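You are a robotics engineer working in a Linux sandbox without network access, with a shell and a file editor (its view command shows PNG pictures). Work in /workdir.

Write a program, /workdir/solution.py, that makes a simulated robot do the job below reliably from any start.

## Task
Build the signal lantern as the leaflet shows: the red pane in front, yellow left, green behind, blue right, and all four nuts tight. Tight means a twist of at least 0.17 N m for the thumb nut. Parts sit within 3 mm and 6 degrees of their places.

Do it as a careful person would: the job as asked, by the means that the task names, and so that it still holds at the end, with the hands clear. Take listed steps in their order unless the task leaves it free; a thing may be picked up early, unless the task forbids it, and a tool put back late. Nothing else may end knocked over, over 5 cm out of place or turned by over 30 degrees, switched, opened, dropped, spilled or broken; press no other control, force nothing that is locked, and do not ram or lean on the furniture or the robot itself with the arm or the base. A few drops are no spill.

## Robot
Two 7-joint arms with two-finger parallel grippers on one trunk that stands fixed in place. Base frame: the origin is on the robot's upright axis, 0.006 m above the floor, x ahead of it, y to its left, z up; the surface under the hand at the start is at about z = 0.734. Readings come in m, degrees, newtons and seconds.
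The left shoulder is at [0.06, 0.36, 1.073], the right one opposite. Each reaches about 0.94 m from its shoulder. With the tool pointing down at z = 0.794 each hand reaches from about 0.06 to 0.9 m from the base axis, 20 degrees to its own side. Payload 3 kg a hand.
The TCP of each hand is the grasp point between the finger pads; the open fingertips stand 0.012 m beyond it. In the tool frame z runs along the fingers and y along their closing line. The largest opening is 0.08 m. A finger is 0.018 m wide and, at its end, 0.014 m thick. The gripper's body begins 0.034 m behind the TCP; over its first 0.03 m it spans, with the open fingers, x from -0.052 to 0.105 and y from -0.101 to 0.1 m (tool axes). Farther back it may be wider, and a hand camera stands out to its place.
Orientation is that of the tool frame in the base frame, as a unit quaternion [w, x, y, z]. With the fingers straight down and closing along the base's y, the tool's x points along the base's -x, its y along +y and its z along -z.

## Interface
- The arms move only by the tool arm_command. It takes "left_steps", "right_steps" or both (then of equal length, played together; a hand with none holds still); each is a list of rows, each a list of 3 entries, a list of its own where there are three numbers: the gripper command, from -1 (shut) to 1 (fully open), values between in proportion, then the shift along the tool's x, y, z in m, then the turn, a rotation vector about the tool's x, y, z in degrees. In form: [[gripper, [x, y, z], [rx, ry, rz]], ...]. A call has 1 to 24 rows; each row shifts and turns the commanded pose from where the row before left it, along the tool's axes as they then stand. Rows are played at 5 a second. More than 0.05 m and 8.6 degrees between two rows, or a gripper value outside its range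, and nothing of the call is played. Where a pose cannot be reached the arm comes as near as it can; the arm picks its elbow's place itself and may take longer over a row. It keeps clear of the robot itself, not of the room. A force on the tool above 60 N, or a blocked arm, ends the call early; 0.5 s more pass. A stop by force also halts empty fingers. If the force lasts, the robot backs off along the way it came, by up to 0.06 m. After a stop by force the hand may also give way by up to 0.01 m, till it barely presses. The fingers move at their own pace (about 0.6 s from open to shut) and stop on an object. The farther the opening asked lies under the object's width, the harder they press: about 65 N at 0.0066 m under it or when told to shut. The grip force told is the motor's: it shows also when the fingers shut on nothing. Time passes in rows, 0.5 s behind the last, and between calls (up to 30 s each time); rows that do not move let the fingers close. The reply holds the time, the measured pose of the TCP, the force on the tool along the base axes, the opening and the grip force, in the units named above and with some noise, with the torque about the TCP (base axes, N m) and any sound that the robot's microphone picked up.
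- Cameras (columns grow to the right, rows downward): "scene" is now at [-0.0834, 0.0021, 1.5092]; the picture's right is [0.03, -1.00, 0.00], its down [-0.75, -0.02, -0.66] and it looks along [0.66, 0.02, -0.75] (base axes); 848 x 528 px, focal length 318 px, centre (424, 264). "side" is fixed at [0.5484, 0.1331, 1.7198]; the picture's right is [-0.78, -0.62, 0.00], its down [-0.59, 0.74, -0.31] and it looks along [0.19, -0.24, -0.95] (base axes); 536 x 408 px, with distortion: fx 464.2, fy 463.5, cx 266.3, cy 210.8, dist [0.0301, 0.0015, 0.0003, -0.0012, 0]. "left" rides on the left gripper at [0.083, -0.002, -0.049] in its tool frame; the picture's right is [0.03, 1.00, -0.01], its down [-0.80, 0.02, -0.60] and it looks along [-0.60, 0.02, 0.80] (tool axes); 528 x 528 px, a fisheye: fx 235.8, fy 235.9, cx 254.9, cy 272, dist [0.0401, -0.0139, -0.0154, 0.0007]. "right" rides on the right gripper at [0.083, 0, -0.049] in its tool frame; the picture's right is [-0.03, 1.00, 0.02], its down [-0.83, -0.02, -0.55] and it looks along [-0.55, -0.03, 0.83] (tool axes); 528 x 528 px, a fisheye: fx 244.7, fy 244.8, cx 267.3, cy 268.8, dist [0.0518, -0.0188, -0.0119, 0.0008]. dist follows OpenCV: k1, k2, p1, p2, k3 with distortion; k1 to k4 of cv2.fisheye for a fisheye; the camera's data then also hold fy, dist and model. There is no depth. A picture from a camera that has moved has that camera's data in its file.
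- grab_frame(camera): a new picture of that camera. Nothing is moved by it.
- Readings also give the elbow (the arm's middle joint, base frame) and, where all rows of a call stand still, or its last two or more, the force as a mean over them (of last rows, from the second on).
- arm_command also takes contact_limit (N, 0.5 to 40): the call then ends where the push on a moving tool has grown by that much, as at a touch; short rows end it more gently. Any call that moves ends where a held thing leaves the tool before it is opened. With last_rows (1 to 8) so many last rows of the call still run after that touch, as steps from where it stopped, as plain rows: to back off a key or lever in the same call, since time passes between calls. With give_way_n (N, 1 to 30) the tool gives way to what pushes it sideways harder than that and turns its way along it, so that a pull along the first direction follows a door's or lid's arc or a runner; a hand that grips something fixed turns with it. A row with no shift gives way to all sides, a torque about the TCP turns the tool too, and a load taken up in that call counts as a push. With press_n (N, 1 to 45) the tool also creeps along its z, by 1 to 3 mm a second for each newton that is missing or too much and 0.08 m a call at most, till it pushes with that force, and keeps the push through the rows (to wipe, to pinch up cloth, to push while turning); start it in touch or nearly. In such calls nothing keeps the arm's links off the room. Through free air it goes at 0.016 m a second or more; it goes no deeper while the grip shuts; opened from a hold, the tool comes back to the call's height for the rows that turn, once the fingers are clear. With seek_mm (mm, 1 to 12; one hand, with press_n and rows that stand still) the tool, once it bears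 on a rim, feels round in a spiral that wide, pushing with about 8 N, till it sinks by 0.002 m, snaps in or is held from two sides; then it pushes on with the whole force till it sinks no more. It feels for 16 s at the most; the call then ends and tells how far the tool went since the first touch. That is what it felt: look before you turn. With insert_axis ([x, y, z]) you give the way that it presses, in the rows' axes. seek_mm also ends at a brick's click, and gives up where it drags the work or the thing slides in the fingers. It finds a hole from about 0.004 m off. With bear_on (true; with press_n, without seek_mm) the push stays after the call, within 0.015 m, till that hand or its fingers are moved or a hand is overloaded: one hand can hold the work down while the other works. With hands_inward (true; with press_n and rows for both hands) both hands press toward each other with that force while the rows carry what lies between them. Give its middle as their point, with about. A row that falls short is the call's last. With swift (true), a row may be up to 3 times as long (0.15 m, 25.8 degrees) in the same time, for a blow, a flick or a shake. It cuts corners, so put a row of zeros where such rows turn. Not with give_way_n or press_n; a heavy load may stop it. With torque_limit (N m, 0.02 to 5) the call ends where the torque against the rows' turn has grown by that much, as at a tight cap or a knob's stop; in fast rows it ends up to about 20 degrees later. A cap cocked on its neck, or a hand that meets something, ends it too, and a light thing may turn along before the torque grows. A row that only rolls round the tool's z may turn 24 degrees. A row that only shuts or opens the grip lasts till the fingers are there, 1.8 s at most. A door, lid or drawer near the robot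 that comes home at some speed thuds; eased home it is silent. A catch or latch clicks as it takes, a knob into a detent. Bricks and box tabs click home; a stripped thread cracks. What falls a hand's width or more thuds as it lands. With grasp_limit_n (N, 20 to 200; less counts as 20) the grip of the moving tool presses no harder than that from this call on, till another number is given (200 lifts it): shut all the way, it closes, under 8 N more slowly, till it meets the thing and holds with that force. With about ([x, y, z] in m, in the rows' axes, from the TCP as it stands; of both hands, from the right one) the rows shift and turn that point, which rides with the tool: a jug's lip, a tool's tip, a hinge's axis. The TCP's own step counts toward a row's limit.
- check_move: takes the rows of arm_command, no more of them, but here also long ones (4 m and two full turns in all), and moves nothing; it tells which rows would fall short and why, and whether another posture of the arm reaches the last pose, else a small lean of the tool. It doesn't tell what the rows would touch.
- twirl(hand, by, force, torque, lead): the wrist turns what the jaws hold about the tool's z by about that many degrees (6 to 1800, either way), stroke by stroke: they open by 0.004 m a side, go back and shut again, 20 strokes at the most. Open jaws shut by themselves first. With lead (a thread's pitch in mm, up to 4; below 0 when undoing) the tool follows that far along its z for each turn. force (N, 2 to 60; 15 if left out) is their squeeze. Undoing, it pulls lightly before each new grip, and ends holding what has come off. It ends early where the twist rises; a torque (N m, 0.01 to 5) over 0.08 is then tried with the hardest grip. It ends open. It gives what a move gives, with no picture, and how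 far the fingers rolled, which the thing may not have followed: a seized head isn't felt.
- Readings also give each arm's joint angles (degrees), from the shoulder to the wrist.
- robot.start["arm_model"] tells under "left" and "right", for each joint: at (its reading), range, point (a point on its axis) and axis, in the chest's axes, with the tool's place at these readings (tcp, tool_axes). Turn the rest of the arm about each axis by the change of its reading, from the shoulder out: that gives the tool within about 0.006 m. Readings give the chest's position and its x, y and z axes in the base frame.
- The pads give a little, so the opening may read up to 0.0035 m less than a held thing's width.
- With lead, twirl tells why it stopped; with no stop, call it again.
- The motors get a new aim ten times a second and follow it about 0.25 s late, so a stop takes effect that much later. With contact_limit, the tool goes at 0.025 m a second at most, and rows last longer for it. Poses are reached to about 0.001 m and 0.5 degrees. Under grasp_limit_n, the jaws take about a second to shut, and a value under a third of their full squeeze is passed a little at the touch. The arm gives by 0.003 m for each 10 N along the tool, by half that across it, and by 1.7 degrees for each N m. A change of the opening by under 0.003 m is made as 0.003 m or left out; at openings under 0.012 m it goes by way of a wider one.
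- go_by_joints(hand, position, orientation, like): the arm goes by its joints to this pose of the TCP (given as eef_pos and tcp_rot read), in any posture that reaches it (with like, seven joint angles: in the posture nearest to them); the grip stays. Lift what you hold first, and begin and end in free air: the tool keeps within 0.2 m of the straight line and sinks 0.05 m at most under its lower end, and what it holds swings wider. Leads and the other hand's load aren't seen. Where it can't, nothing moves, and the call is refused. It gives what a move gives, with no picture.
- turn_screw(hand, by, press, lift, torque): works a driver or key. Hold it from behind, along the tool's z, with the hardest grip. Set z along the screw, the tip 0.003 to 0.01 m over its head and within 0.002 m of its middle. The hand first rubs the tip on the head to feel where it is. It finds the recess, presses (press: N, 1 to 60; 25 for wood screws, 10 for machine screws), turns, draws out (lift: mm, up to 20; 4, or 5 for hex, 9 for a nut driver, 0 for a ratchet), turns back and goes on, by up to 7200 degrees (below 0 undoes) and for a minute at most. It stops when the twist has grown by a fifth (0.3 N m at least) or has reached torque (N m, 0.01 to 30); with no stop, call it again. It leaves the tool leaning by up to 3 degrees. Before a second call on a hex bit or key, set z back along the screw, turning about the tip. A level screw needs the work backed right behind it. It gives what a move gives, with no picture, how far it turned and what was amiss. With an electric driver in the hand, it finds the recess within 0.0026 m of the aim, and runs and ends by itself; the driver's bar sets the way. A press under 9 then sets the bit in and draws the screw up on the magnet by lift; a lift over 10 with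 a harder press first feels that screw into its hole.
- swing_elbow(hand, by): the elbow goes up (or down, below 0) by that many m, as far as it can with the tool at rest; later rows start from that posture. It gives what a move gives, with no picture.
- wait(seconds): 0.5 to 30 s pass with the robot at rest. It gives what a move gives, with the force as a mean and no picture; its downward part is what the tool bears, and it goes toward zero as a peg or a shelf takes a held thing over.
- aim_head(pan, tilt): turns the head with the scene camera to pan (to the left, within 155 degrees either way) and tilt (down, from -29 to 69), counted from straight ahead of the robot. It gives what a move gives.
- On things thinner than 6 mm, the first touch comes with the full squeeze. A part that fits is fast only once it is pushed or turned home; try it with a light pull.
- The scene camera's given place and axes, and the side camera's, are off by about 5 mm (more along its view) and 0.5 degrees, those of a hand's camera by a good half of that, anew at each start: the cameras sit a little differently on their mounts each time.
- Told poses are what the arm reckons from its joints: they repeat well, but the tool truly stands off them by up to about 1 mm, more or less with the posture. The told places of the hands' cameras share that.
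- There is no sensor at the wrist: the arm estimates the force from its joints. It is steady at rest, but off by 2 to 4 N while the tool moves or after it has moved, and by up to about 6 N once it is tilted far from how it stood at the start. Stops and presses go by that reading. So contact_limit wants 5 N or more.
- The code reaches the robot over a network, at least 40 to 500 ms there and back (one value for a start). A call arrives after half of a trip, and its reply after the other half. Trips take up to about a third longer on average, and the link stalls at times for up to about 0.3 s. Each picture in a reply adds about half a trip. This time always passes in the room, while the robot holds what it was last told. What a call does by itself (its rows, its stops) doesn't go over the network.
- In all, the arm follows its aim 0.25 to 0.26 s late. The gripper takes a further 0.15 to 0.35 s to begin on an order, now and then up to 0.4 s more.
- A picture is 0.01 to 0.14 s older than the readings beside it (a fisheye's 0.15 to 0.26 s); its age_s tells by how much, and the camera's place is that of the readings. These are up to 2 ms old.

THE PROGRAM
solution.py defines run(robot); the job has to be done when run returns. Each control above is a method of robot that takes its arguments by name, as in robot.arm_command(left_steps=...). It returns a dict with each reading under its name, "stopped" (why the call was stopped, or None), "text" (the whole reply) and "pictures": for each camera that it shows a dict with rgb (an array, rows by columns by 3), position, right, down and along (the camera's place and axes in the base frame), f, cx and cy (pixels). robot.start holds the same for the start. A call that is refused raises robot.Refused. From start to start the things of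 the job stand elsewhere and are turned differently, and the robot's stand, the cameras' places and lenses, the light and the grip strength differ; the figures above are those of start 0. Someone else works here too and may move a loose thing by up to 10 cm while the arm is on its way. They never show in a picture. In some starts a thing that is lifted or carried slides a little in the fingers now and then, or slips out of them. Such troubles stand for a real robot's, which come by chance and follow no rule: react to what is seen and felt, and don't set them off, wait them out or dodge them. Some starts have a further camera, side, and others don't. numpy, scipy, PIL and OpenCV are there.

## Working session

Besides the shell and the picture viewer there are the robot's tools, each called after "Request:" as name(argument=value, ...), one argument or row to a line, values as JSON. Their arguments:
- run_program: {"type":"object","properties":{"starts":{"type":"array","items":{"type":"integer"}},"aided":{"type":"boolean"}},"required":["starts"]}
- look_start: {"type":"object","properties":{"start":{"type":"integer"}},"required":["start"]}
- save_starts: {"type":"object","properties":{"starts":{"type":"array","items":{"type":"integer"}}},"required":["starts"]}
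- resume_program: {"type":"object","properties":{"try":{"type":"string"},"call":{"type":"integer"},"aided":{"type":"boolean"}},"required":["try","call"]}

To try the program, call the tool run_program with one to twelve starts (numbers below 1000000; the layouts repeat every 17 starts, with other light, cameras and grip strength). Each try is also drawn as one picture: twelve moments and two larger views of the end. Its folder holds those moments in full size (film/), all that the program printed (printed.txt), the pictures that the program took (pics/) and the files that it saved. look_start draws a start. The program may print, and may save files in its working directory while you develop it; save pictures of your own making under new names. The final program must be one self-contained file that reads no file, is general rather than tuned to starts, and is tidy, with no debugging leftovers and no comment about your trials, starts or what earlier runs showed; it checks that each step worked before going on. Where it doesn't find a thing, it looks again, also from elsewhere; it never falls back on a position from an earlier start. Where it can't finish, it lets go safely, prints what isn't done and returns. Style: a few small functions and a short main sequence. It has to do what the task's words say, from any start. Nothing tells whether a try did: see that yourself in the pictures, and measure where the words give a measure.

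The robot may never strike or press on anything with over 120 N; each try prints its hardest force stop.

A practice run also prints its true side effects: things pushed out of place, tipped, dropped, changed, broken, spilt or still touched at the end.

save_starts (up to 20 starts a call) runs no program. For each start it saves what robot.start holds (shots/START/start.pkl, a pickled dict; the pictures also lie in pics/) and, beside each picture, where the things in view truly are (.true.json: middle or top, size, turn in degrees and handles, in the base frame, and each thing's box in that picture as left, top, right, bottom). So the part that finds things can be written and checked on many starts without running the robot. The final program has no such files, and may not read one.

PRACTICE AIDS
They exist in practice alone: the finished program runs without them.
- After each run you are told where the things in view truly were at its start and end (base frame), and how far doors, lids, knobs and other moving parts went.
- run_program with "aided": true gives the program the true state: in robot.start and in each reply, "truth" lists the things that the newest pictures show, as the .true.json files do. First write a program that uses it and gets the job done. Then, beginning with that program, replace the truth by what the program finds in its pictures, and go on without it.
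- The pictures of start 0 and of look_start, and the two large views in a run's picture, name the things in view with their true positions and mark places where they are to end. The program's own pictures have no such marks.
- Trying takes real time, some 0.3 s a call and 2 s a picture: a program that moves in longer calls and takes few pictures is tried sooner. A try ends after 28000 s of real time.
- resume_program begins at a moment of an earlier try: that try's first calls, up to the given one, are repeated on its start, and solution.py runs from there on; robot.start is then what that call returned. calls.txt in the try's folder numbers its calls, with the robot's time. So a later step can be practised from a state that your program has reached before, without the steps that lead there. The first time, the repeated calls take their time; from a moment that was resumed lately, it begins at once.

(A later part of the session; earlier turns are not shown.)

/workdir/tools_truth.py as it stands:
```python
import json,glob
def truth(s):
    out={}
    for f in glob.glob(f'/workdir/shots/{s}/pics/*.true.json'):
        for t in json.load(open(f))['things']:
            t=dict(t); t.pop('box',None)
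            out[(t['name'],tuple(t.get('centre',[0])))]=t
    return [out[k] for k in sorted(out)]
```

View /workdir/pics/m0.png

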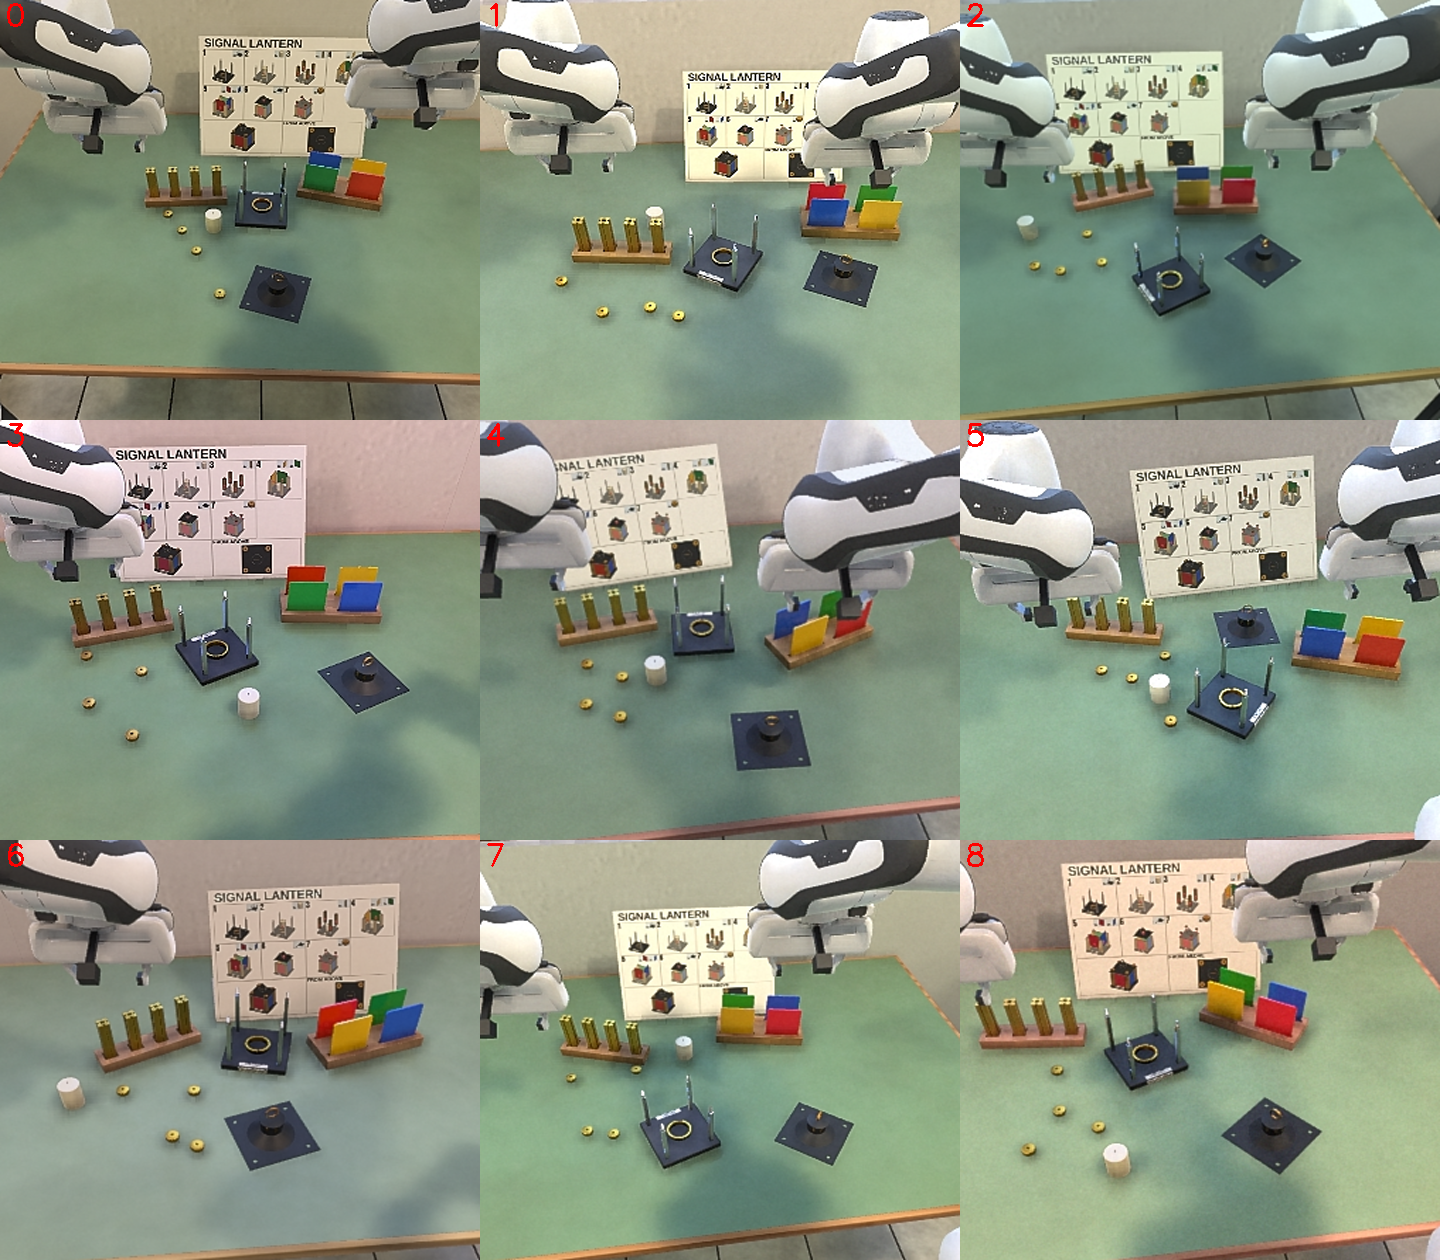

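View /workdir/pics/m1.png

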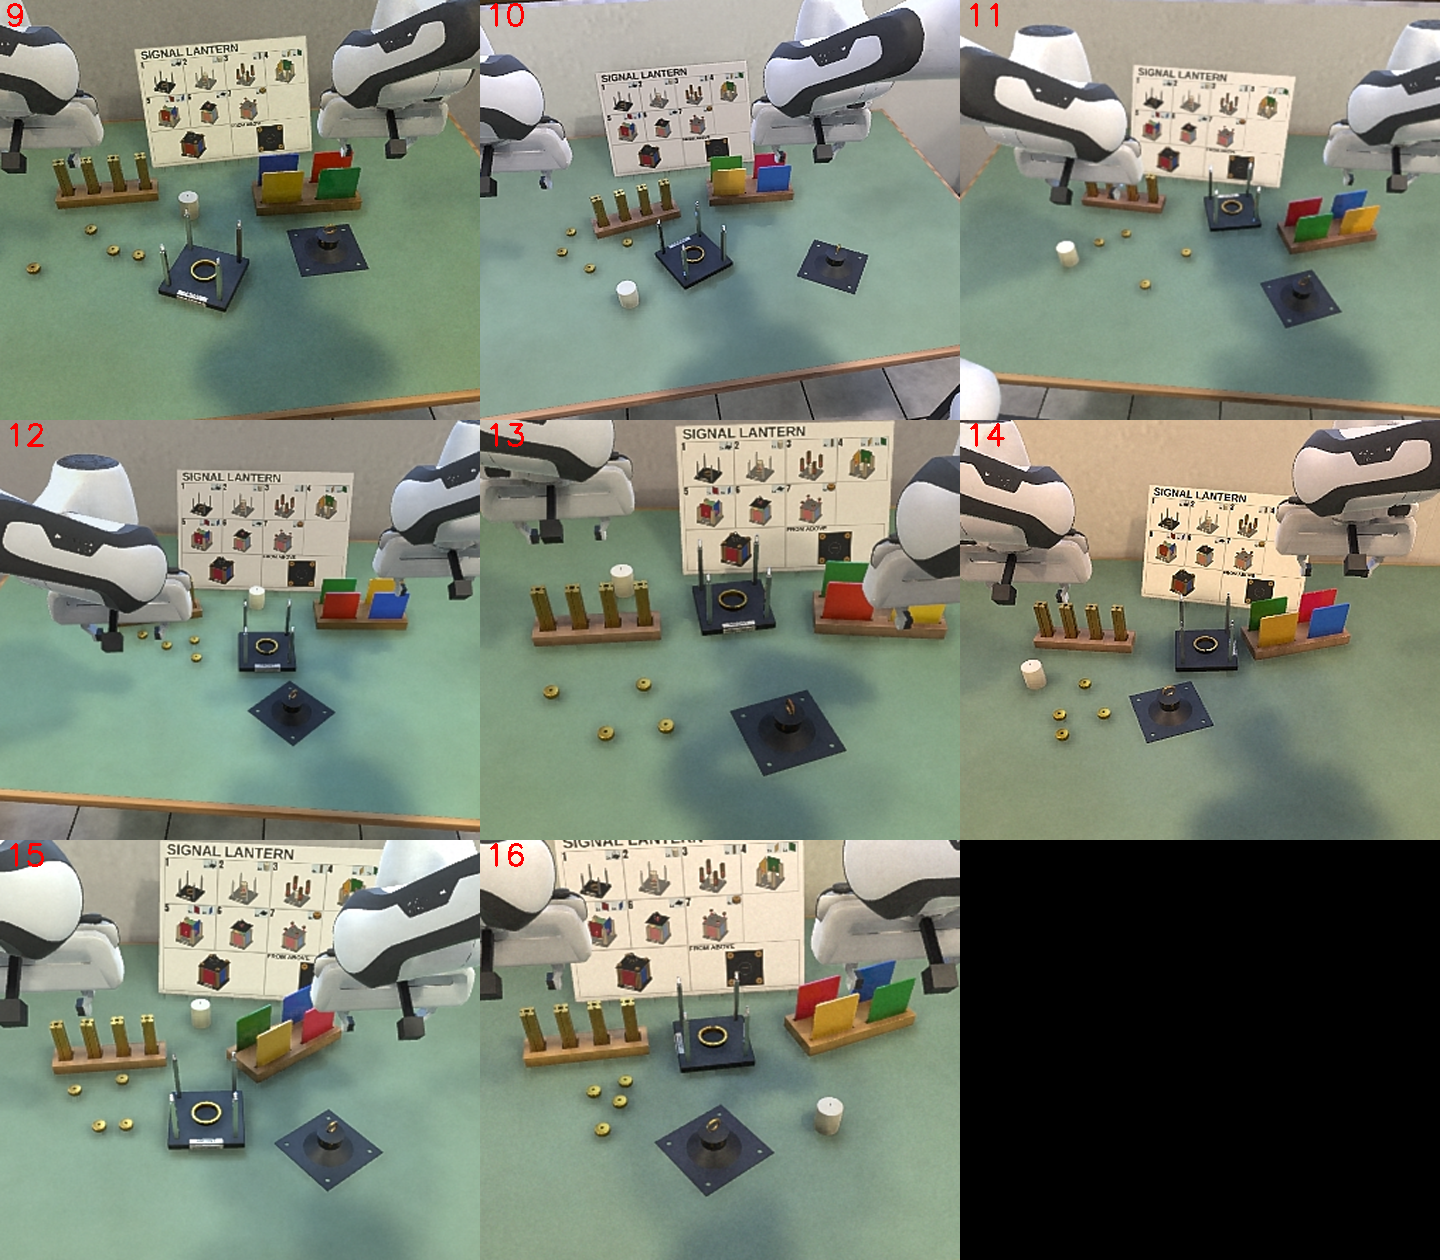

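```bash
cd /workdir; python3 -c "
from tools_truth import *
for s in range(17):
    T=truth(s)
    def f(n): return ' '.join('(%.2f,%.2f,%d)'%(t['centre'][0],t['centre'][1],t['yaw']) for t in T if n in t['name'])
    b=[t for t in T if 'base' in t['name']][0]
    print(s,'z',b['foot_top_z'],b['size'],'base',f('base'),'roof',f('roof'),'cand',f('candle'),'rack',f('rack'))
    print('    panes',f(' pane'),'nuts',f('nut'), set(t['tilt'] for t in T))
print(set(t['name'] for s in range(17) for t in truth(s)))
"
```

```text
0 z [0.734, 0.858] [0.123, 0.123, 0.124] base (0.71,-0.04,87) roof (0.46,-0.06,-107) cand (0.65,0.08,143) rack (0.75,0.15,-85)
    panes (0.83,-0.19,76) (0.78,-0.17,76) (0.75,-0.28,-104) (0.81,-0.29,-104) nuts (0.45,0.05,-103) (0.57,0.11,-94) (0.63,0.15,-92) (0.69,0.19,-71) {0}
1 z [0.745, 0.869] [0.124, 0.124, 0.125] base (0.65,-0.04,-120) roof (0.60,-0.28,64) cand (0.78,0.10,-138) rack (0.69,0.17,-95)
    panes (0.74,-0.27,84) (0.79,-0.38,-96) (0.80,-0.28,-96) (0.73,-0.38,84) nuts (0.50,0.05,-70) (0.52,0.19,-130) (0.53,0.10,-64) (0.61,0.28,-63) {0}
2 z [0.745, 0.868] [0.122, 0.122, 0.123] base (0.51,0.04,-150) roof (0.58,-0.17,131) cand (0.68,0.37,84) rack (0.82,0.19,-71)
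    panes (0.82,-0.01,91) (0.82,-0.12,-89) (0.76,-0.12,91) (0.76,-0.02,-89) nuts (0.55,0.27,-85) (0.57,0.33,-65) (0.58,0.19,-97) (0.67,0.23,-93) {0}
3 z [0.732, 0.861] [0.127, 0.127, 0.128] base (0.68,-0.03,114) roof (0.58,-0.31,-67) cand (0.52,-0.08,94) rack (0.78,0.17,-78)
    panes (0.78,-0.34,84) (0.79,-0.23,84) (0.85,-0.23,-96) (0.84,-0.34,-96) nuts (0.48,0.13,47) (0.56,0.21,122) (0.64,0.12,-58) (0.70,0.23,-151) {0}
4 z [0.747, 0.874] [0.126, 0.126, 0.127] base (0.72,0.00,94) roof (0.43,-0.11,-88) cand (0.59,0.09,145) rack (0.69,-0.24,-63)
    panes (0.69,-0.18,117) (0.74,-0.28,117) (0.69,-0.31,-63) (0.64,-0.21,-63) nuts (0.49,0.15,-86) (0.52,0.22,-87) (0.59,0.16,-82) (0.63,0.23,-61) {0}
5 z [0.739, 0.866] [0.126, 0.126, 0.127] base (0.52,-0.17,-41) roof (0.75,-0.25,-90) cand (0.56,-0.04,-1) rack (0.62,-0.43,-111)
    panes (0.61,-0.37,-111) (0.66,-0.39,-111) (0.57,-0.47,69) (0.62,-0.49,69) nuts (0.49,-0.05,61) (0.62,0.01,-117) (0.65,0.07,-105) (0.68,-0.06,-120) {0}
6 z [0.733, 0.869] [0.136, 0.136, 0.137] base (0.79,-0.00,-97) roof (0.55,-0.03,113) cand (0.62,0.35,-42) rack (0.79,0.23,-59)
    panes (0.82,-0.30,-67) (0.88,-0.28,112) (0.83,-0.17,113) (0.78,-0.19,114) nuts (0.51,0.10,71) (0.53,0.15,-122) (0.65,0.26,-95) (0.66,0.12,-56) {0}
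7 z [0.731, 0.86] [0.129, 0.129, 0.13] base (0.48,0.03,113) roof (0.47,-0.26,145) cand (0.74,0.01,100) rack (0.77,0.20,-105)
    panes (0.84,-0.25,83) (0.86,-0.14,-97) (0.78,-0.24,83) (0.80,-0.13,-97) nuts (0.49,0.16,-90) (0.51,0.22,48) (0.68,0.27,-89) (0.69,0.12,-67) {0}
8 z [0.746, 0.876] [0.129, 0.129, 0.13] base (0.68,-0.01,-68) roof (0.45,-0.22,-139) cand (0.41,0.05,-48) rack (0.77,-0.25,-125)
    panes (0.76,-0.32,55) (0.83,-0.22,55) (0.71,-0.28,-125) (0.78,-0.19,-125) nuts (0.47,0.20,-103) (0.50,0.09,-41) (0.55,0.15,-103) (0.66,0.16,114) {0}
9 z [0.742, 0.878] [0.135, 0.135, 0.136] base (0.54,0.04,-112) roof (0.61,-0.20,96) cand (0.73,0.07,-8) rack (0.78,-0.18,-87)
    panes (0.80,-0.12,93) (0.75,-0.24,93) (0.81,-0.24,93) (0.74,-0.12,93) nuts (0.57,0.37,-60) (0.60,0.17,-87) (0.62,0.22,40) (0.68,0.28,-2) {0}
10 z [0.747, 0.876] [0.128, 0.128, 0.129] base (0.58,0.02,121) roof (0.54,-0.29,-29) cand (0.47,0.15,-34) rack (0.82,-0.14,-88)
    panes (0.79,-0.19,-88) (0.84,-0.08,-88) (0.85,-0.19,92) (0.79,-0.08,92) nuts (0.56,0.24,-64) (0.62,0.31,-52) (0.64,0.17,-100) (0.69,0.30,-82) {0}
11 z [0.735, 0.864] [0.127, 0.127, 0.128] base (0.75,0.03,104) roof (0.49,-0.13,-65) cand (0.54,0.38,123) rack (0.69,-0.20,-70)
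    panes (0.74,-0.24,110) (0.65,-0.16,110) (0.70,-0.14,110) (0.69,-0.26,-71) nuts (0.48,0.20,-52) (0.59,0.12,-56) (0.60,0.33,-69) (0.63,0.27,77) {0}
12 z [0.734, 0.858] [0.123, 0.123, 0.124] base (0.70,-0.09,-92) roof (0.52,-0.12,131) cand (0.88,-0.08,-19) rack (0.82,-0.32,-93)
    panes (0.79,-0.37,87) (0.85,-0.26,-93) (0.79,-0.26,-93) (0.84,-0.37,87) nuts (0.68,0.07,-110) (0.73,0.13,-48) (0.74,0.07,-60) (0.77,0.19,-100) {0}
13 z [0.737, 0.874] [0.136, 0.136, 0.137] base (0.77,-0.12,-86) roof (0.47,-0.17,-165) cand (0.85,0.08,-170) rack (0.73,0.13,-91)
    panes (0.74,-0.44,80) (0.76,-0.32,80) (0.70,-0.31,80) (0.68,-0.43,80) nuts (0.48,0.11,-75) (0.49,0.02,-113) (0.58,0.20,-130) (0.58,0.05,-89) {0}
14 z [0.748, 0.881] [0.131, 0.131, 0.133] base (0.76,0.02,4) roof (0.58,0.08,-68) cand (0.65,0.36,43) rack (0.79,0.29,-93)
    panes (0.81,-0.24,-72) (0.83,-0.11,108) (0.86,-0.22,108) (0.77,-0.13,-72) nuts (0.50,0.28,-88) (0.55,0.29,-62) (0.56,0.21,-88) (0.64,0.26,-67) {0}
15 z [0.74, 0.867] [0.125, 0.125, 0.126] base (0.55,0.00,-92) roof (0.48,-0.19,124) cand (0.82,0.01,-2) rack (0.74,-0.15,-56)
    panes (0.79,-0.18,124) (0.73,-0.09,-56) (0.74,-0.21,-56) (0.68,-0.12,124) nuts (0.55,0.14,45) (0.55,0.18,-78) (0.64,0.23,-60) (0.66,0.15,-79) {0}
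16 z [0.74, 0.873] [0.132, 0.132, 0.133] base (0.71,-0.08,-178) roof (0.47,-0.05,-58) cand (0.49,-0.23,103) rack (0.72,0.15,-87)
    panes (0.79,-0.38,-72) (0.73,-0.40,-72) (0.75,-0.27,-72) (0.69,-0.29,-72) nuts (0.52,0.12,103) (0.58,0.09,-72) (0.61,0.13,-132) (0.62,0.08,-66) {0}
{'green pane', 'post rack', 'red pane', 'corner post', 'yellow pane', 'lantern base', 'lantern roof', 'thumb nut', 'lantern candle', 'pane rack', 'blue pane'}
```

Request:
look_start(
  start=13,
)

```text
t: 0.0
left_eef_pos: [0.6692, 0.1341, 1.0064]
left_tcp_rot: [0.0, 0.0, 1.0, 0.0]
left_ft_force: [0.0, 0.0, 0.0]
left_ft_torque: [0.0, 0.0, 0.0]
left_opening: 0.08
left_grip_force: 0.1
left_joint angles: [15.7, 21.0, 5.3, 99.9, -2.2, 59.2, 21.8]
left_elbow: [0.241, 0.3011, 1.339]
right_eef_pos: [0.4092, -0.3177, 1.0316]
right_tcp_rot: [-0.001, -0.001, 1.0, 0.0]
right_ft_force: [0.0, 0.0, 0.0]
right_ft_torque: [0.0, 0.0, 0.0]
right_opening: 0.08
right_grip_force: 0.0
right_joint angles: [2.4, -32.8, 4.4, 156.4, 2.9, 56.4, 4.5]
right_elbow: [-0.042, -0.3582, 1.383]
chest position: [0.0001, 0.0002, 1.073]
chest axes: [[1.0, 0.0003, 0.0], [-0.0003, 1.0, 0.0], [0.0, 0.0, 1.0]]
head pan, tilt: [-6.3, 47.6]
pictures: runs/002_start13/pics/000_scene.png, runs/002_start13/pics/000_right.png, runs/002_start13/pics/000_left.png, runs/002_start13/pics/000_side.png
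```

View /workdir/runs/002_start13/pics/000_side.png

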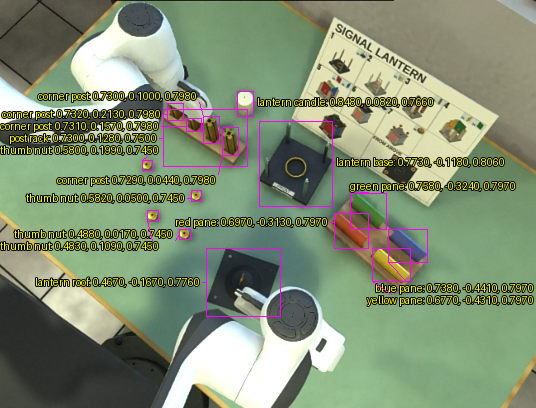

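View /workdir/shots/13/pics/000_left.png

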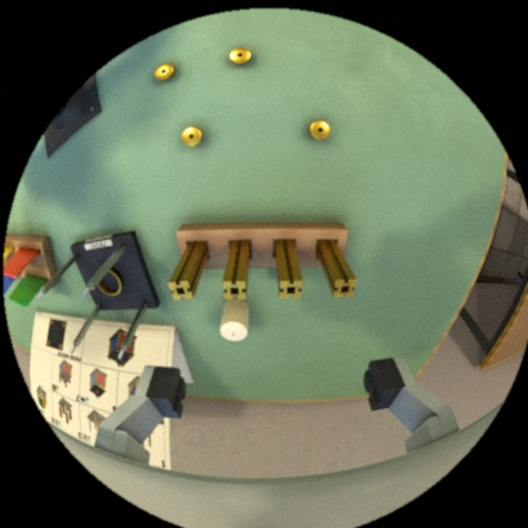

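```bash
cd /workdir; mkdir -p dev; cat > dev/lib0.py <<'E'
import numpy as np, cv2, pickle
from scipy.spatial.transform import Rotation as Rot

def rot_of(q):
    return Rot.from_quat([q[1], q[2], q[3], q[0]]).as_matrix()
def quat_of(R):
    q = Rot.from_matrix(R).as_quat(); return [float(q[3]), float(q[0]), float(q[1]), float(q[2])]
def rz(d):
    return Rot.from_euler('z', d, degrees=True).as_matrix()
def ry(d):
    return Rot.from_euler('y', d, degrees=True).as_matrix()
DOWN = np.diag([-1., 1., -1.])
def down(yaw=0., pitch=0.):
    """pitch>0: fingers swing forward (camera looks flatter)"""
    return rz(yaw) @ ry(-pitch) @ DOWN

def axes(p): return np.array([p['right'], p['down'], p['along']], float)
def project(p, X):
    X = np.asarray(X, float); c = (X - p['position']) @ axes(p).T
    fy = p.get('fy', p['f'])
    if p.get('model') == 'fisheye':
        r = np.hypot(c[..., 0], c[..., 1]) + 1e-12; t = np.arctan2(r, c[..., 2]); k = p['dist']; t2 = t * t
        s = t * (1 + t2 * (k[0] + t2 * (k[1] + t2 * (k[2] + t2 * k[3])))) / r
    else:
        s = 1 / c[..., 2]
        if 'dist' in p:
            r2 = (c[..., 0] ** 2 + c[..., 1] ** 2) * s * s; k = p['dist']; s = s * (1 + r2 * (k[0] + r2 * k[1]))
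    return np.stack([p['cx'] + p['f'] * c[..., 0] * s, p['cy'] + fy * c[..., 1] * s], -1)
def rays(p, uv):
    uv = np.asarray(uv, float)
    x = (uv[..., 0] - p['cx']) / p['f']; y = (uv[..., 1] - p['cy']) / p.get('fy', p['f'])
    if p.get('model') == 'fisheye':
        d = np.hypot(x, y) + 1e-12; t = d.copy(); k = p['dist']
        for _ in range(8):
            t2 = t * t; t = d / (1 + t2 * (k[0] + t2 * (k[1] + t2 * (k[2] + t2 * k[3]))))
        c = np.stack([x / d * np.sin(t), y / d * np.sin(t), np.cos(t)], -1)
    else:
        if 'dist' in p:
            r2 = x * x + y * y; s = 1 + r2 * p['dist'][0]; x = x / s; y = y / s
        c = np.stack([x, y, np.ones_like(x)], -1); c /= np.linalg.norm(c, axis=-1, keepdims=True)
    return c @ axes(p)
def on_plane(p, uv, z):
    d = rays(p, uv); return p['position'] + d * ((z - p['position'][2]) / d[..., 2:3])
def triang(obs):
    A = np.zeros((3, 3)); b = np.zeros(3)
    for p, uv in obs:
        d = rays(p, uv); M = np.eye(3) - np.outer(d, d); A += M; b += M @ p['position']
    return np.linalg.solve(A, b)

class Arm:
    def __init__(s, robot, side):
        s.robot, s.side = robot, side; s.grip = 1.0; s.read(robot.start)
    def read(s, r):
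        s.r = r; s.p = np.array(r[s.side + '_eef_pos']); s.R = rot_of(r[s.side + '_tcp_rot'])
        s.F = np.array(r[s.side + '_ft_force']); s.T = np.array(r[s.side + '_ft_torque']); s.opening = r[s.side + '_opening']
        return r
    def rows(s, p, R, step=0.04, turn=8.0):
        n = int(max(1, np.ceil(np.linalg.norm(p - s.p) / step), np.ceil(np.degrees(Rot.from_matrix(s.R.T @ R).magnitude()) / turn)))
        w = Rot.from_matrix(s.R.T @ R).as_rotvec() / n; out = []; Rk = s.R
        for k in range(n):
            out.append([s.grip, (Rk.T @ (p - s.p) / n).tolist(), np.degrees(w).tolist()]); Rk = Rk @ Rot.from_rotvec(w).as_matrix()
        return out
    def send(s, rows, **kw):
        for i in range(0, len(rows), 24):
            r = s.read(s.robot.arm_command(**{s.side + '_steps': rows[i:i + 24]}, **kw))
            if r['stopped']: break
        return r
    def move(s, p, R=None, step=0.04, turn=8.0, **kw):
        return s.send(s.rows(np.asarray(p, float), s.R if R is None else R, step, turn), **kw)
    def jaws(s, w, **kw):
        s.grip = float(np.clip(w / 0.04 - 1, -1, 1)); return s.send([[s.grip, [0, 0, 0], [0, 0, 0]]], **kw)
    def pic(s):
        return s.robot.grab_frame(camera=s.side)['pictures'][s.side]
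E
python3 -c "
import sys; sys.path.insert(0,'dev')
from lib0 import *
d=pickle.load(open('shots/13/start.pkl','rb'))['pictures']
cv2.imwrite('pics/a.png',d['scene']['rgb'][...,::-1])
"

```

```text
(no output)
```

View /workdir/pics/a.png

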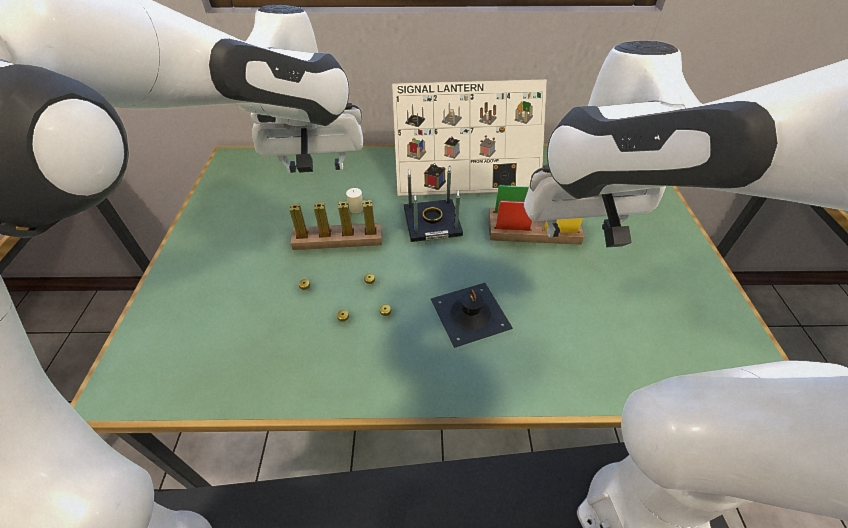

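```bash
cd /workdir; python3 -c "
import sys; sys.path.insert(0,'dev')
from lib0 import *
d=pickle.load(open('shots/13/start.pkl','rb'))['pictures']
for a,b in [((393,83),(335,17)),((546,80),(500,121)),((398,196),(289,114))]:
    print(triang([(d['scene'],a),(d['side'],b)]))
print(on_plane(d['side'],(432,207),0.737),on_plane(d['scene'],(398,196),0.737))
for u in [(75,422),(217,148),(790,360),(680,195)]: print(on_plane(d['scene'],u,0.737))
"

```

```text
[ 1.0442753  -0.04522049  0.98489714]
[ 1.02626245 -0.45761527  0.97740839]
[ 0.90003122 -0.03183989  0.72949069]
[ 0.88484817 -0.45036439  0.737     ] [ 0.88166928 -0.04259555  0.737     ]
[0.30569674 0.57916579 0.737     ]
[1.1820659  0.50713108 0.737     ]
[ 0.28211007 -0.7822111   0.737     ]
[ 0.79987538 -0.82454402  0.737     ]
```

```bash
cd /workdir; cat dev/lib0.py > solution.py; cat >> solution.py <<'E'

CAM = np.array([0.083, 0, -0.049])
def run(robot):
    L, R = Arm(robot, 'left'), Arm(robot, 'right')
    pics = {}
    def look(a, name, target, dist, yaw, ang):
        """ang: of the view from the vertical"""
        Rt = down(yaw, ang - 35)
        v = rz(yaw) @ np.array([np.sin(np.radians(ang)), 0, -np.cos(np.radians(ang))])
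        p = np.array(target) - dist * v - Rt @ CAM
        r = a.move(p, Rt)
        print(name, p.round(4), a.p, r['stopped'], list(r['pictures']), r['t'])
        if len(pics) < 1: print(r['text'])
        pics[name] = a.pic()
    R.move([0.6, -0.3, 1.05])
    for i, y in enumerate([-0.39, -0.29, -0.19, -0.10]):
        look(R, 'r1_%d' % i, [0.99, y, 0.915], 0.16, 0 if i < 2 else 10, 65)
    for i, y in enumerate([-0.10, -0.19, -0.29]):
        look(R, 'r2_%d' % i, [0.952, y, 0.842], 0.17, 0, 55)
    for i, y in enumerate([-0.34, -0.14]):
        look(R, 'r3_%d' % i, [0.91, y, 0.77], 0.21, 0, 40)
    R.move([0.7, -0.2, 1.0], down())
    look(R, 'base0', [0.773, -0.118, 0.80], 0.2, 0, 30)
    look(R, 'base1', [0.773, -0.118, 0.80], 0.2, 0, 10)
    look(R, 'base2', [0.72, -0.17, 0.86], 0.1, 0, 40)
    look(R, 'pane0', [0.72, -0.37, 0.8], 0.2, 0, 30)
    look(R, 'pane1', [0.72, -0.37, 0.8], 0.2, 70, 30)
    look(R, 'roof0', [0.467, -0.167, 0.76], 0.2, 70, 20)
    look(R, 'roof1', [0.467, -0.167, 0.77], 0.15, 70, 60)
    look(R, 'roof2', [0.467, -0.167, 0.77], 0.16, 70, 75)
    R.move([0.45, -0.35, 1.0], down())
    look(L, 'post0', [0.73, 0.10, 0.85], 0.12, 0, 25)
    look(L, 'post1', [0.73, 0.10, 0.85], 0.13, 0, 0)
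    look(L, 'cand', [0.848, 0.082, 0.78], 0.18, 0, 20)
    L.move([0.6, 0.2, 0.95], down())
    look(L, 'nut0', [0.58, 0.199, 0.745], 0.10, 0, 30)
    L.move([0.66, 0.199, 0.88], down())
    L.move([0.58, 0.199, 0.88], down(-90))
    L.move([0.58, 0.125, 0.78], down(-90))
    pics['nut1'] = L.pic()
    L.move([0.58, 0.2, 0.95], down())
    pickle.dump(pics, open('pics.pkl', 'wb'))
E
```

```text
(no output)
```

Request:
run_program(
  starts=[13],
  aided=true,
)

```text
start 13: the program ran to its end; ended at 55 s after 51 calls; force stops 0; side effects: none; picture: runs/003_start13/film.png
truly, at the start (base frame, m): lantern base middle [0.773, -0.118, 0.806], turned -86.0 degrees; lantern candle middle [0.848, 0.082, 0.766], turned -170.0 degrees; corner post middle [0.732, 0.213, 0.798], turned -179.0 degrees; corner post middle [0.731, 0.157, 0.798], turned 89.0 degrees; corner post middle [0.73, 0.1, 0.798], turned 89.0 degrees; corner post middle [0.729, 0.044, 0.798], turned -85.0 degrees; blue pane middle [0.738, -0.441, 0.797], turned 80.0 degrees; red pane middle [0.697, -0.313, 0.797], turned 80.0 degrees; green pane middle [0.758, -0.324, 0.797], turned 80.0 degrees; yellow pane middle [0.677, -0.431, 0.797], turned 80.0 degrees; lantern roof middle [0.467, -0.167, 0.776], turned -165.0 degrees; thumb nut middle [0.582, 0.05, 0.745], turned -89.0 degrees; thumb nut middle [0.488, 0.017, 0.745], turned -113.0 degrees; thumb nut middle [0.483, 0.109, 0.745], turned -75.0 degrees; thumb nut middle [0.58, 0.199, 0.745], turned -130.0 degrees; post rack middle [0.73, 0.128, 0.75], turned -91.0 degrees
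truly, at the end (base frame, m): lantern base middle [0.773, -0.118, 0.806], turned -86.0 degrees; lantern candle middle [0.848, 0.082, 0.766], turned -170.0 degrees; corner post middle [0.732, 0.213, 0.798], turned -179.0 degrees; corner post middle [0.731, 0.157, 0.798], turned 89.0 degrees; corner post middle [0.73, 0.1, 0.798], turned 89.0 degrees; corner post middle [0.729, 0.044, 0.798], turned -85.0 degrees; blue pane middle [0.738, -0.441, 0.797], turned 80.0 degrees; red pane middle [0.697, -0.313, 0.797], turned 80.0 degrees; green pane middle [0.758, -0.324, 0.797], turned 80.0 degrees; yellow pane middle [0.677, -0.431, 0.797], turned 80.0 degrees; lantern roof middle [0.467, -0.167, 0.776], turned -165.0 degrees; thumb nut middle [0.582, 0.05, 0.745], turned -89.0 degrees; thumb nut middle [0.488, 0.017, 0.745], turned -113.0 degrees; thumb nut middle [0.483, 0.109, 0.745], turned -75.0 degrees; thumb nut middle [0.58, 0.199, 0.745], turned -130.0 degrees; post rack middle [0.73, 0.128, 0.75], turned -91.0 degrees
r1_0 [ 0.9414 -0.39    0.9817] [ 0.9419 -0.3905  0.982 ] None [] 4.2
t: 4.2
left_eef_pos: [0.6694, 0.1341, 1.0064]
left_tcp_rot: [0.0, -0.001, 1.0, 0.0]
left_ft_force: [-1.0, -0.4, -2.0]
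left_ft_torque: [0.09, -0.19, -0.14]
left_opening: 0.08
left_grip_force: 0.0
left_joint angles: [15.7, 20.9, 5.3, 99.9, -2.2, 59.2, 21.8]
left_elbow: [0.241, 0.3011, 1.339]
right_eef_pos: [0.9419, -0.3905, 0.982]
right_tcp_rot: [0.259, 0.001, 0.966, 0.002]
right_ft_force: [-0.3, 0.5, 1.2]
right_ft_torque: [-0.05, -0.01, 0.13]
right_opening: 0.08
right_grip_force: 0.0
right_joint angles: [-3.5, 58.7, 2.6, 50.7, -1.0, 40.7, -2.0]
right_elbow: [0.372, -0.3751, 1.1671]
right joints allow a turn about the tool's z of: [130.0, -220.0]
chest position: [0.0003, 0.0001, 1.073]
chest axes: [[1.0, 0.0, -0.0001], [0.0, 1.0, 0.0001], [0.0001, -0.0001, 1.0]]
head pan, tilt: [-6.3, 47.6]
r1_1 [ 0.9414 -0.29    0.9817] [ 0.9412 -0.2913  0.9819] None [] 5.5
r1_2 [ 0.9421 -0.1984  0.9817] [ 0.9412 -0.1978  0.9815] None [] 6.8
r1_3 [ 0.9421 -0.1084  0.9817] [ 0.9404 -0.1857  0.9815] None [] 7.8
r2_0 [ 0.9075 -0.1     0.9219] [ 0.9313 -0.1667  0.9683] None [] 9.4
r2_1 [ 0.9075 -0.19    0.9219] [ 0.9069 -0.1904  0.9226] None [] 10.6
r2_2 [ 0.9075 -0.29    0.9219] [ 0.9076 -0.2901  0.921 ] None [] 12.1
r3_0 [ 0.862  -0.34    0.8893] [ 0.8619 -0.3392  0.8903] None [] 13.3
r3_1 [ 0.862  -0.14    0.8893] [ 0.8621 -0.1703  0.8896] None [] 15.3
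base0 [ 0.7514 -0.118   0.9172] [ 0.7514 -0.1193  0.9183] None [] 19.7
base1 [ 0.7928 -0.118   0.9175] [ 0.7704 -0.1183  0.916 ] None [] 21.9
base2 [ 0.7427 -0.17    0.895 ] [ 0.7427 -0.1693  0.895 ] None [] 24.3
pane0 [ 0.6984 -0.37    0.9172] [ 0.6983 -0.3704  0.9179] None [] 26.2
pane1 [ 0.7126 -0.3903  0.9172] [ 0.7133 -0.3903  0.917 ] None [] 28.9
roof0 [ 0.4667 -0.1679  0.8791] [ 0.4663 -0.1682  0.8797] None [] 32.2
roof1 [ 0.4554 -0.1989  0.8357] [ 0.4548 -0.2005  0.8355] None [] 34.1
roof2 [ 0.4467 -0.2229  0.8272] [ 0.4463 -0.2213  0.8276] None [] 35.3
post0 [0.7525 0.1    0.8961] [0.7528 0.1    0.895 ] None [] 39.7
post1 [0.7699 0.1    0.8923] [0.758  0.1005 0.8959] None [] 41.0
cand [0.8539 0.082  0.8803] [0.7579 0.1006 0.8946] None [] 41.9
nut0 [0.6084 0.199  0.7756] [0.6076 0.1987 0.7766] None [] 46.1
```

```bash
cd /workdir; ls runs/003_start13 runs/003_start13/*/ | head -80; cat runs/003_start13/calls.txt | head -20; cat > dev/mont.py <<'E'
import sys; sys.path.insert(0,'/workdir/dev')
from lib0 import *
def pin(p, target=None, fov=70, n=700, up=(0,0,1), uv=None):
    """virtual pinhole view"""
    if uv is not None: a=rays(p,uv)
    else: a=p['along'] if target is None else np.array(target)-p['position']
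    a=a/np.linalg.norm(a); r=np.cross(a,up); r/=np.linalg.norm(r); d=np.cross(a,r)
    g=np.linspace(-1,1,n)*np.tan(np.radians(fov/2))
    X=p['position']+a+g[None,:,None]*r+g[:,None,None]*d
    uv=project(p,X).astype(np.float32)
    return cv2.remap(p['rgb'],uv[...,0],uv[...,1],cv2.INTER_CUBIC)
def mont(ims,cols,path,labels=None):
    ims=[np.ascontiguousarray(i if i.ndim==3 else np.dstack([i]*3)).astype(np.uint8) for i in ims]
    if labels:
        for i,l in zip(ims,labels): cv2.putText(i,str(l),(4,16),0,.55,(255,0,255),1,cv2.LINE_AA)
    while len(ims)%cols: ims.append(ims[0]*0)
    m=np.vstack([np.hstack(ims[i:i+cols]) for i in range(0,len(ims),cols)])
    cv2.imwrite(path,m[...,::-1])
E
python3 -c "
import sys; sys.path.insert(0,'dev')
from mont import *
P=pickle.load(open('runs/003_start13/pics.pkl','rb'))
mont([pin(P[k]) for k in ['r1_2','r1_0','r2_1','r3_0']],2,'pics/a.png')
"

```

```text
runs/003_start13:
calls.txt
film
film.png
pics
pics.pkl
printed.txt
solution.py

runs/003_start13/film/:
00_0s.png
01_6s.png
02_11s.png
03_11s.png
04_18s.png
05_24s.png
06_32s.png
07_38s.png
08_44s.png
09_44s.png
10_50s.png
11_55s.png

runs/003_start13/pics/:
000_left.json
000_left.png
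000_right.json
000_right.png
000_scene.json
000_scene.png
000_side.json
000_side.png
003_right.json
003_right.png
006_right.json
006_right.png
008_right.json
008_right.png
010_right.json
010_right.png
012_right.json
012_right.png
015_right.json
015_right.png
017_right.json
017_right.png
019_right.json
019_right.png
021_right.json
021_right.png
025_right.json
025_right.png
027_right.json
027_right.png
030_right.json
030_right.png
032_right.json
032_right.png
034_right.json
034_right.png
037_right.json
037_right.png
039_right.json
039_right.png
041_right.json
041_right.png
045_left.json
045_left.png
047_left.json
047_left.png
049_left.json
049_left.png
053_left.json
053_left.png
058_left.json
058_left.png
1 1.6 s arm_command
2 4.2 s arm_command
3 4.2 s grab_frame
4 5.5 s arm_command
5 5.6 s grab_frame
6 6.8 s arm_command
7 6.9 s grab_frame
8 7.8 s arm_command
9 7.9 s grab_frame
10 9.4 s arm_command
11 9.5 s grab_frame
12 10.6 s arm_command
13 10.6 s grab_frame
14 12.1 s arm_command
15 12.1 s grab_frame
16 13.3 s arm_command
17 13.4 s grab_frame
18 15.3 s arm_command
19 15.4 s grab_frame
20 17.5 s arm_command
```

View /workdir/pics/a.png

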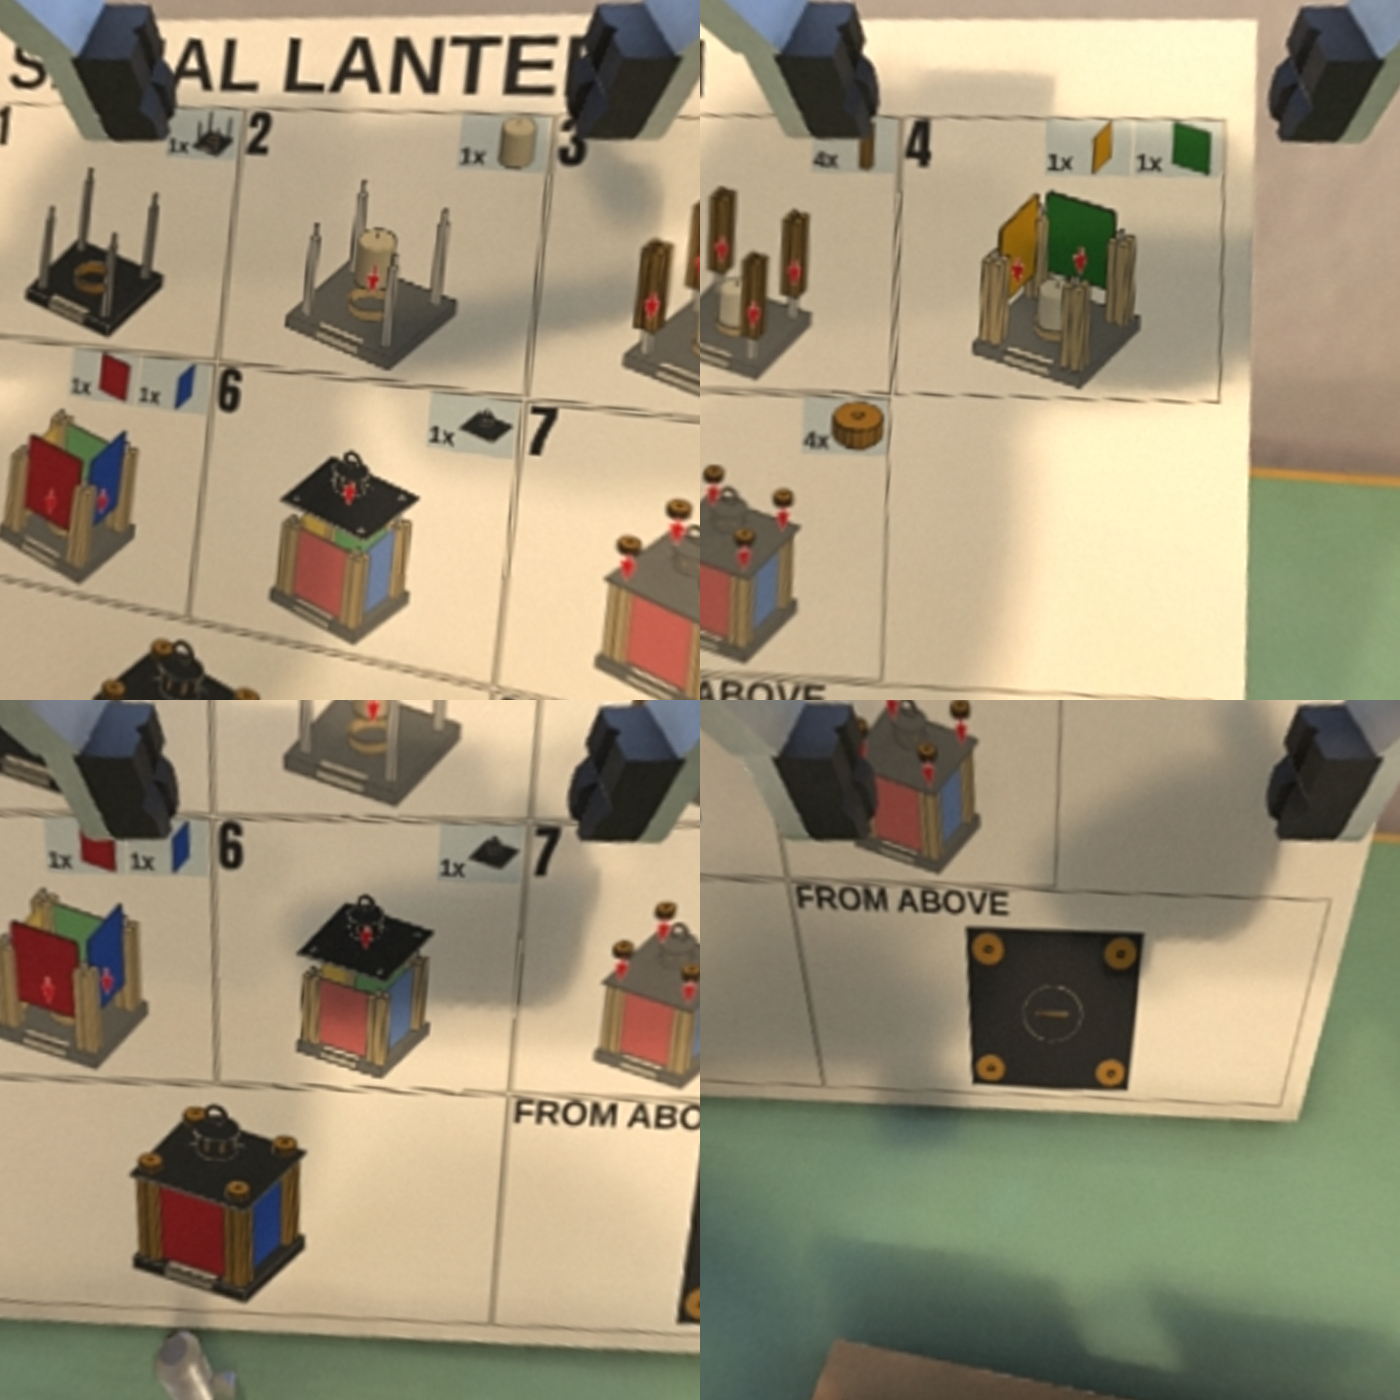

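```bash
cd /workdir; python3 -c "
import sys; sys.path.insert(0,'dev')
from mont import *
P=pickle.load(open('runs/003_start13/pics.pkl','rb'))
u=(1,0,0.01)
mont([pin(P['base0'],up=u),pin(P['base2'],up=u,fov=100),pin(P['post0'],[.73,.1,.85],fov=60,up=u),pin(P['post1'],[.73,.1,.85],fov=60,up=u)],2,'pics/a.png')
mont([pin(P['pane1'],up=u),pin(P['roof0'],up=u,fov=55),pin(P['roof2'],fov=65),pin(P['nut0'],[.58,.199,.745],fov=30)],2,'pics/b.png')
"

```

```text
(no output)
```

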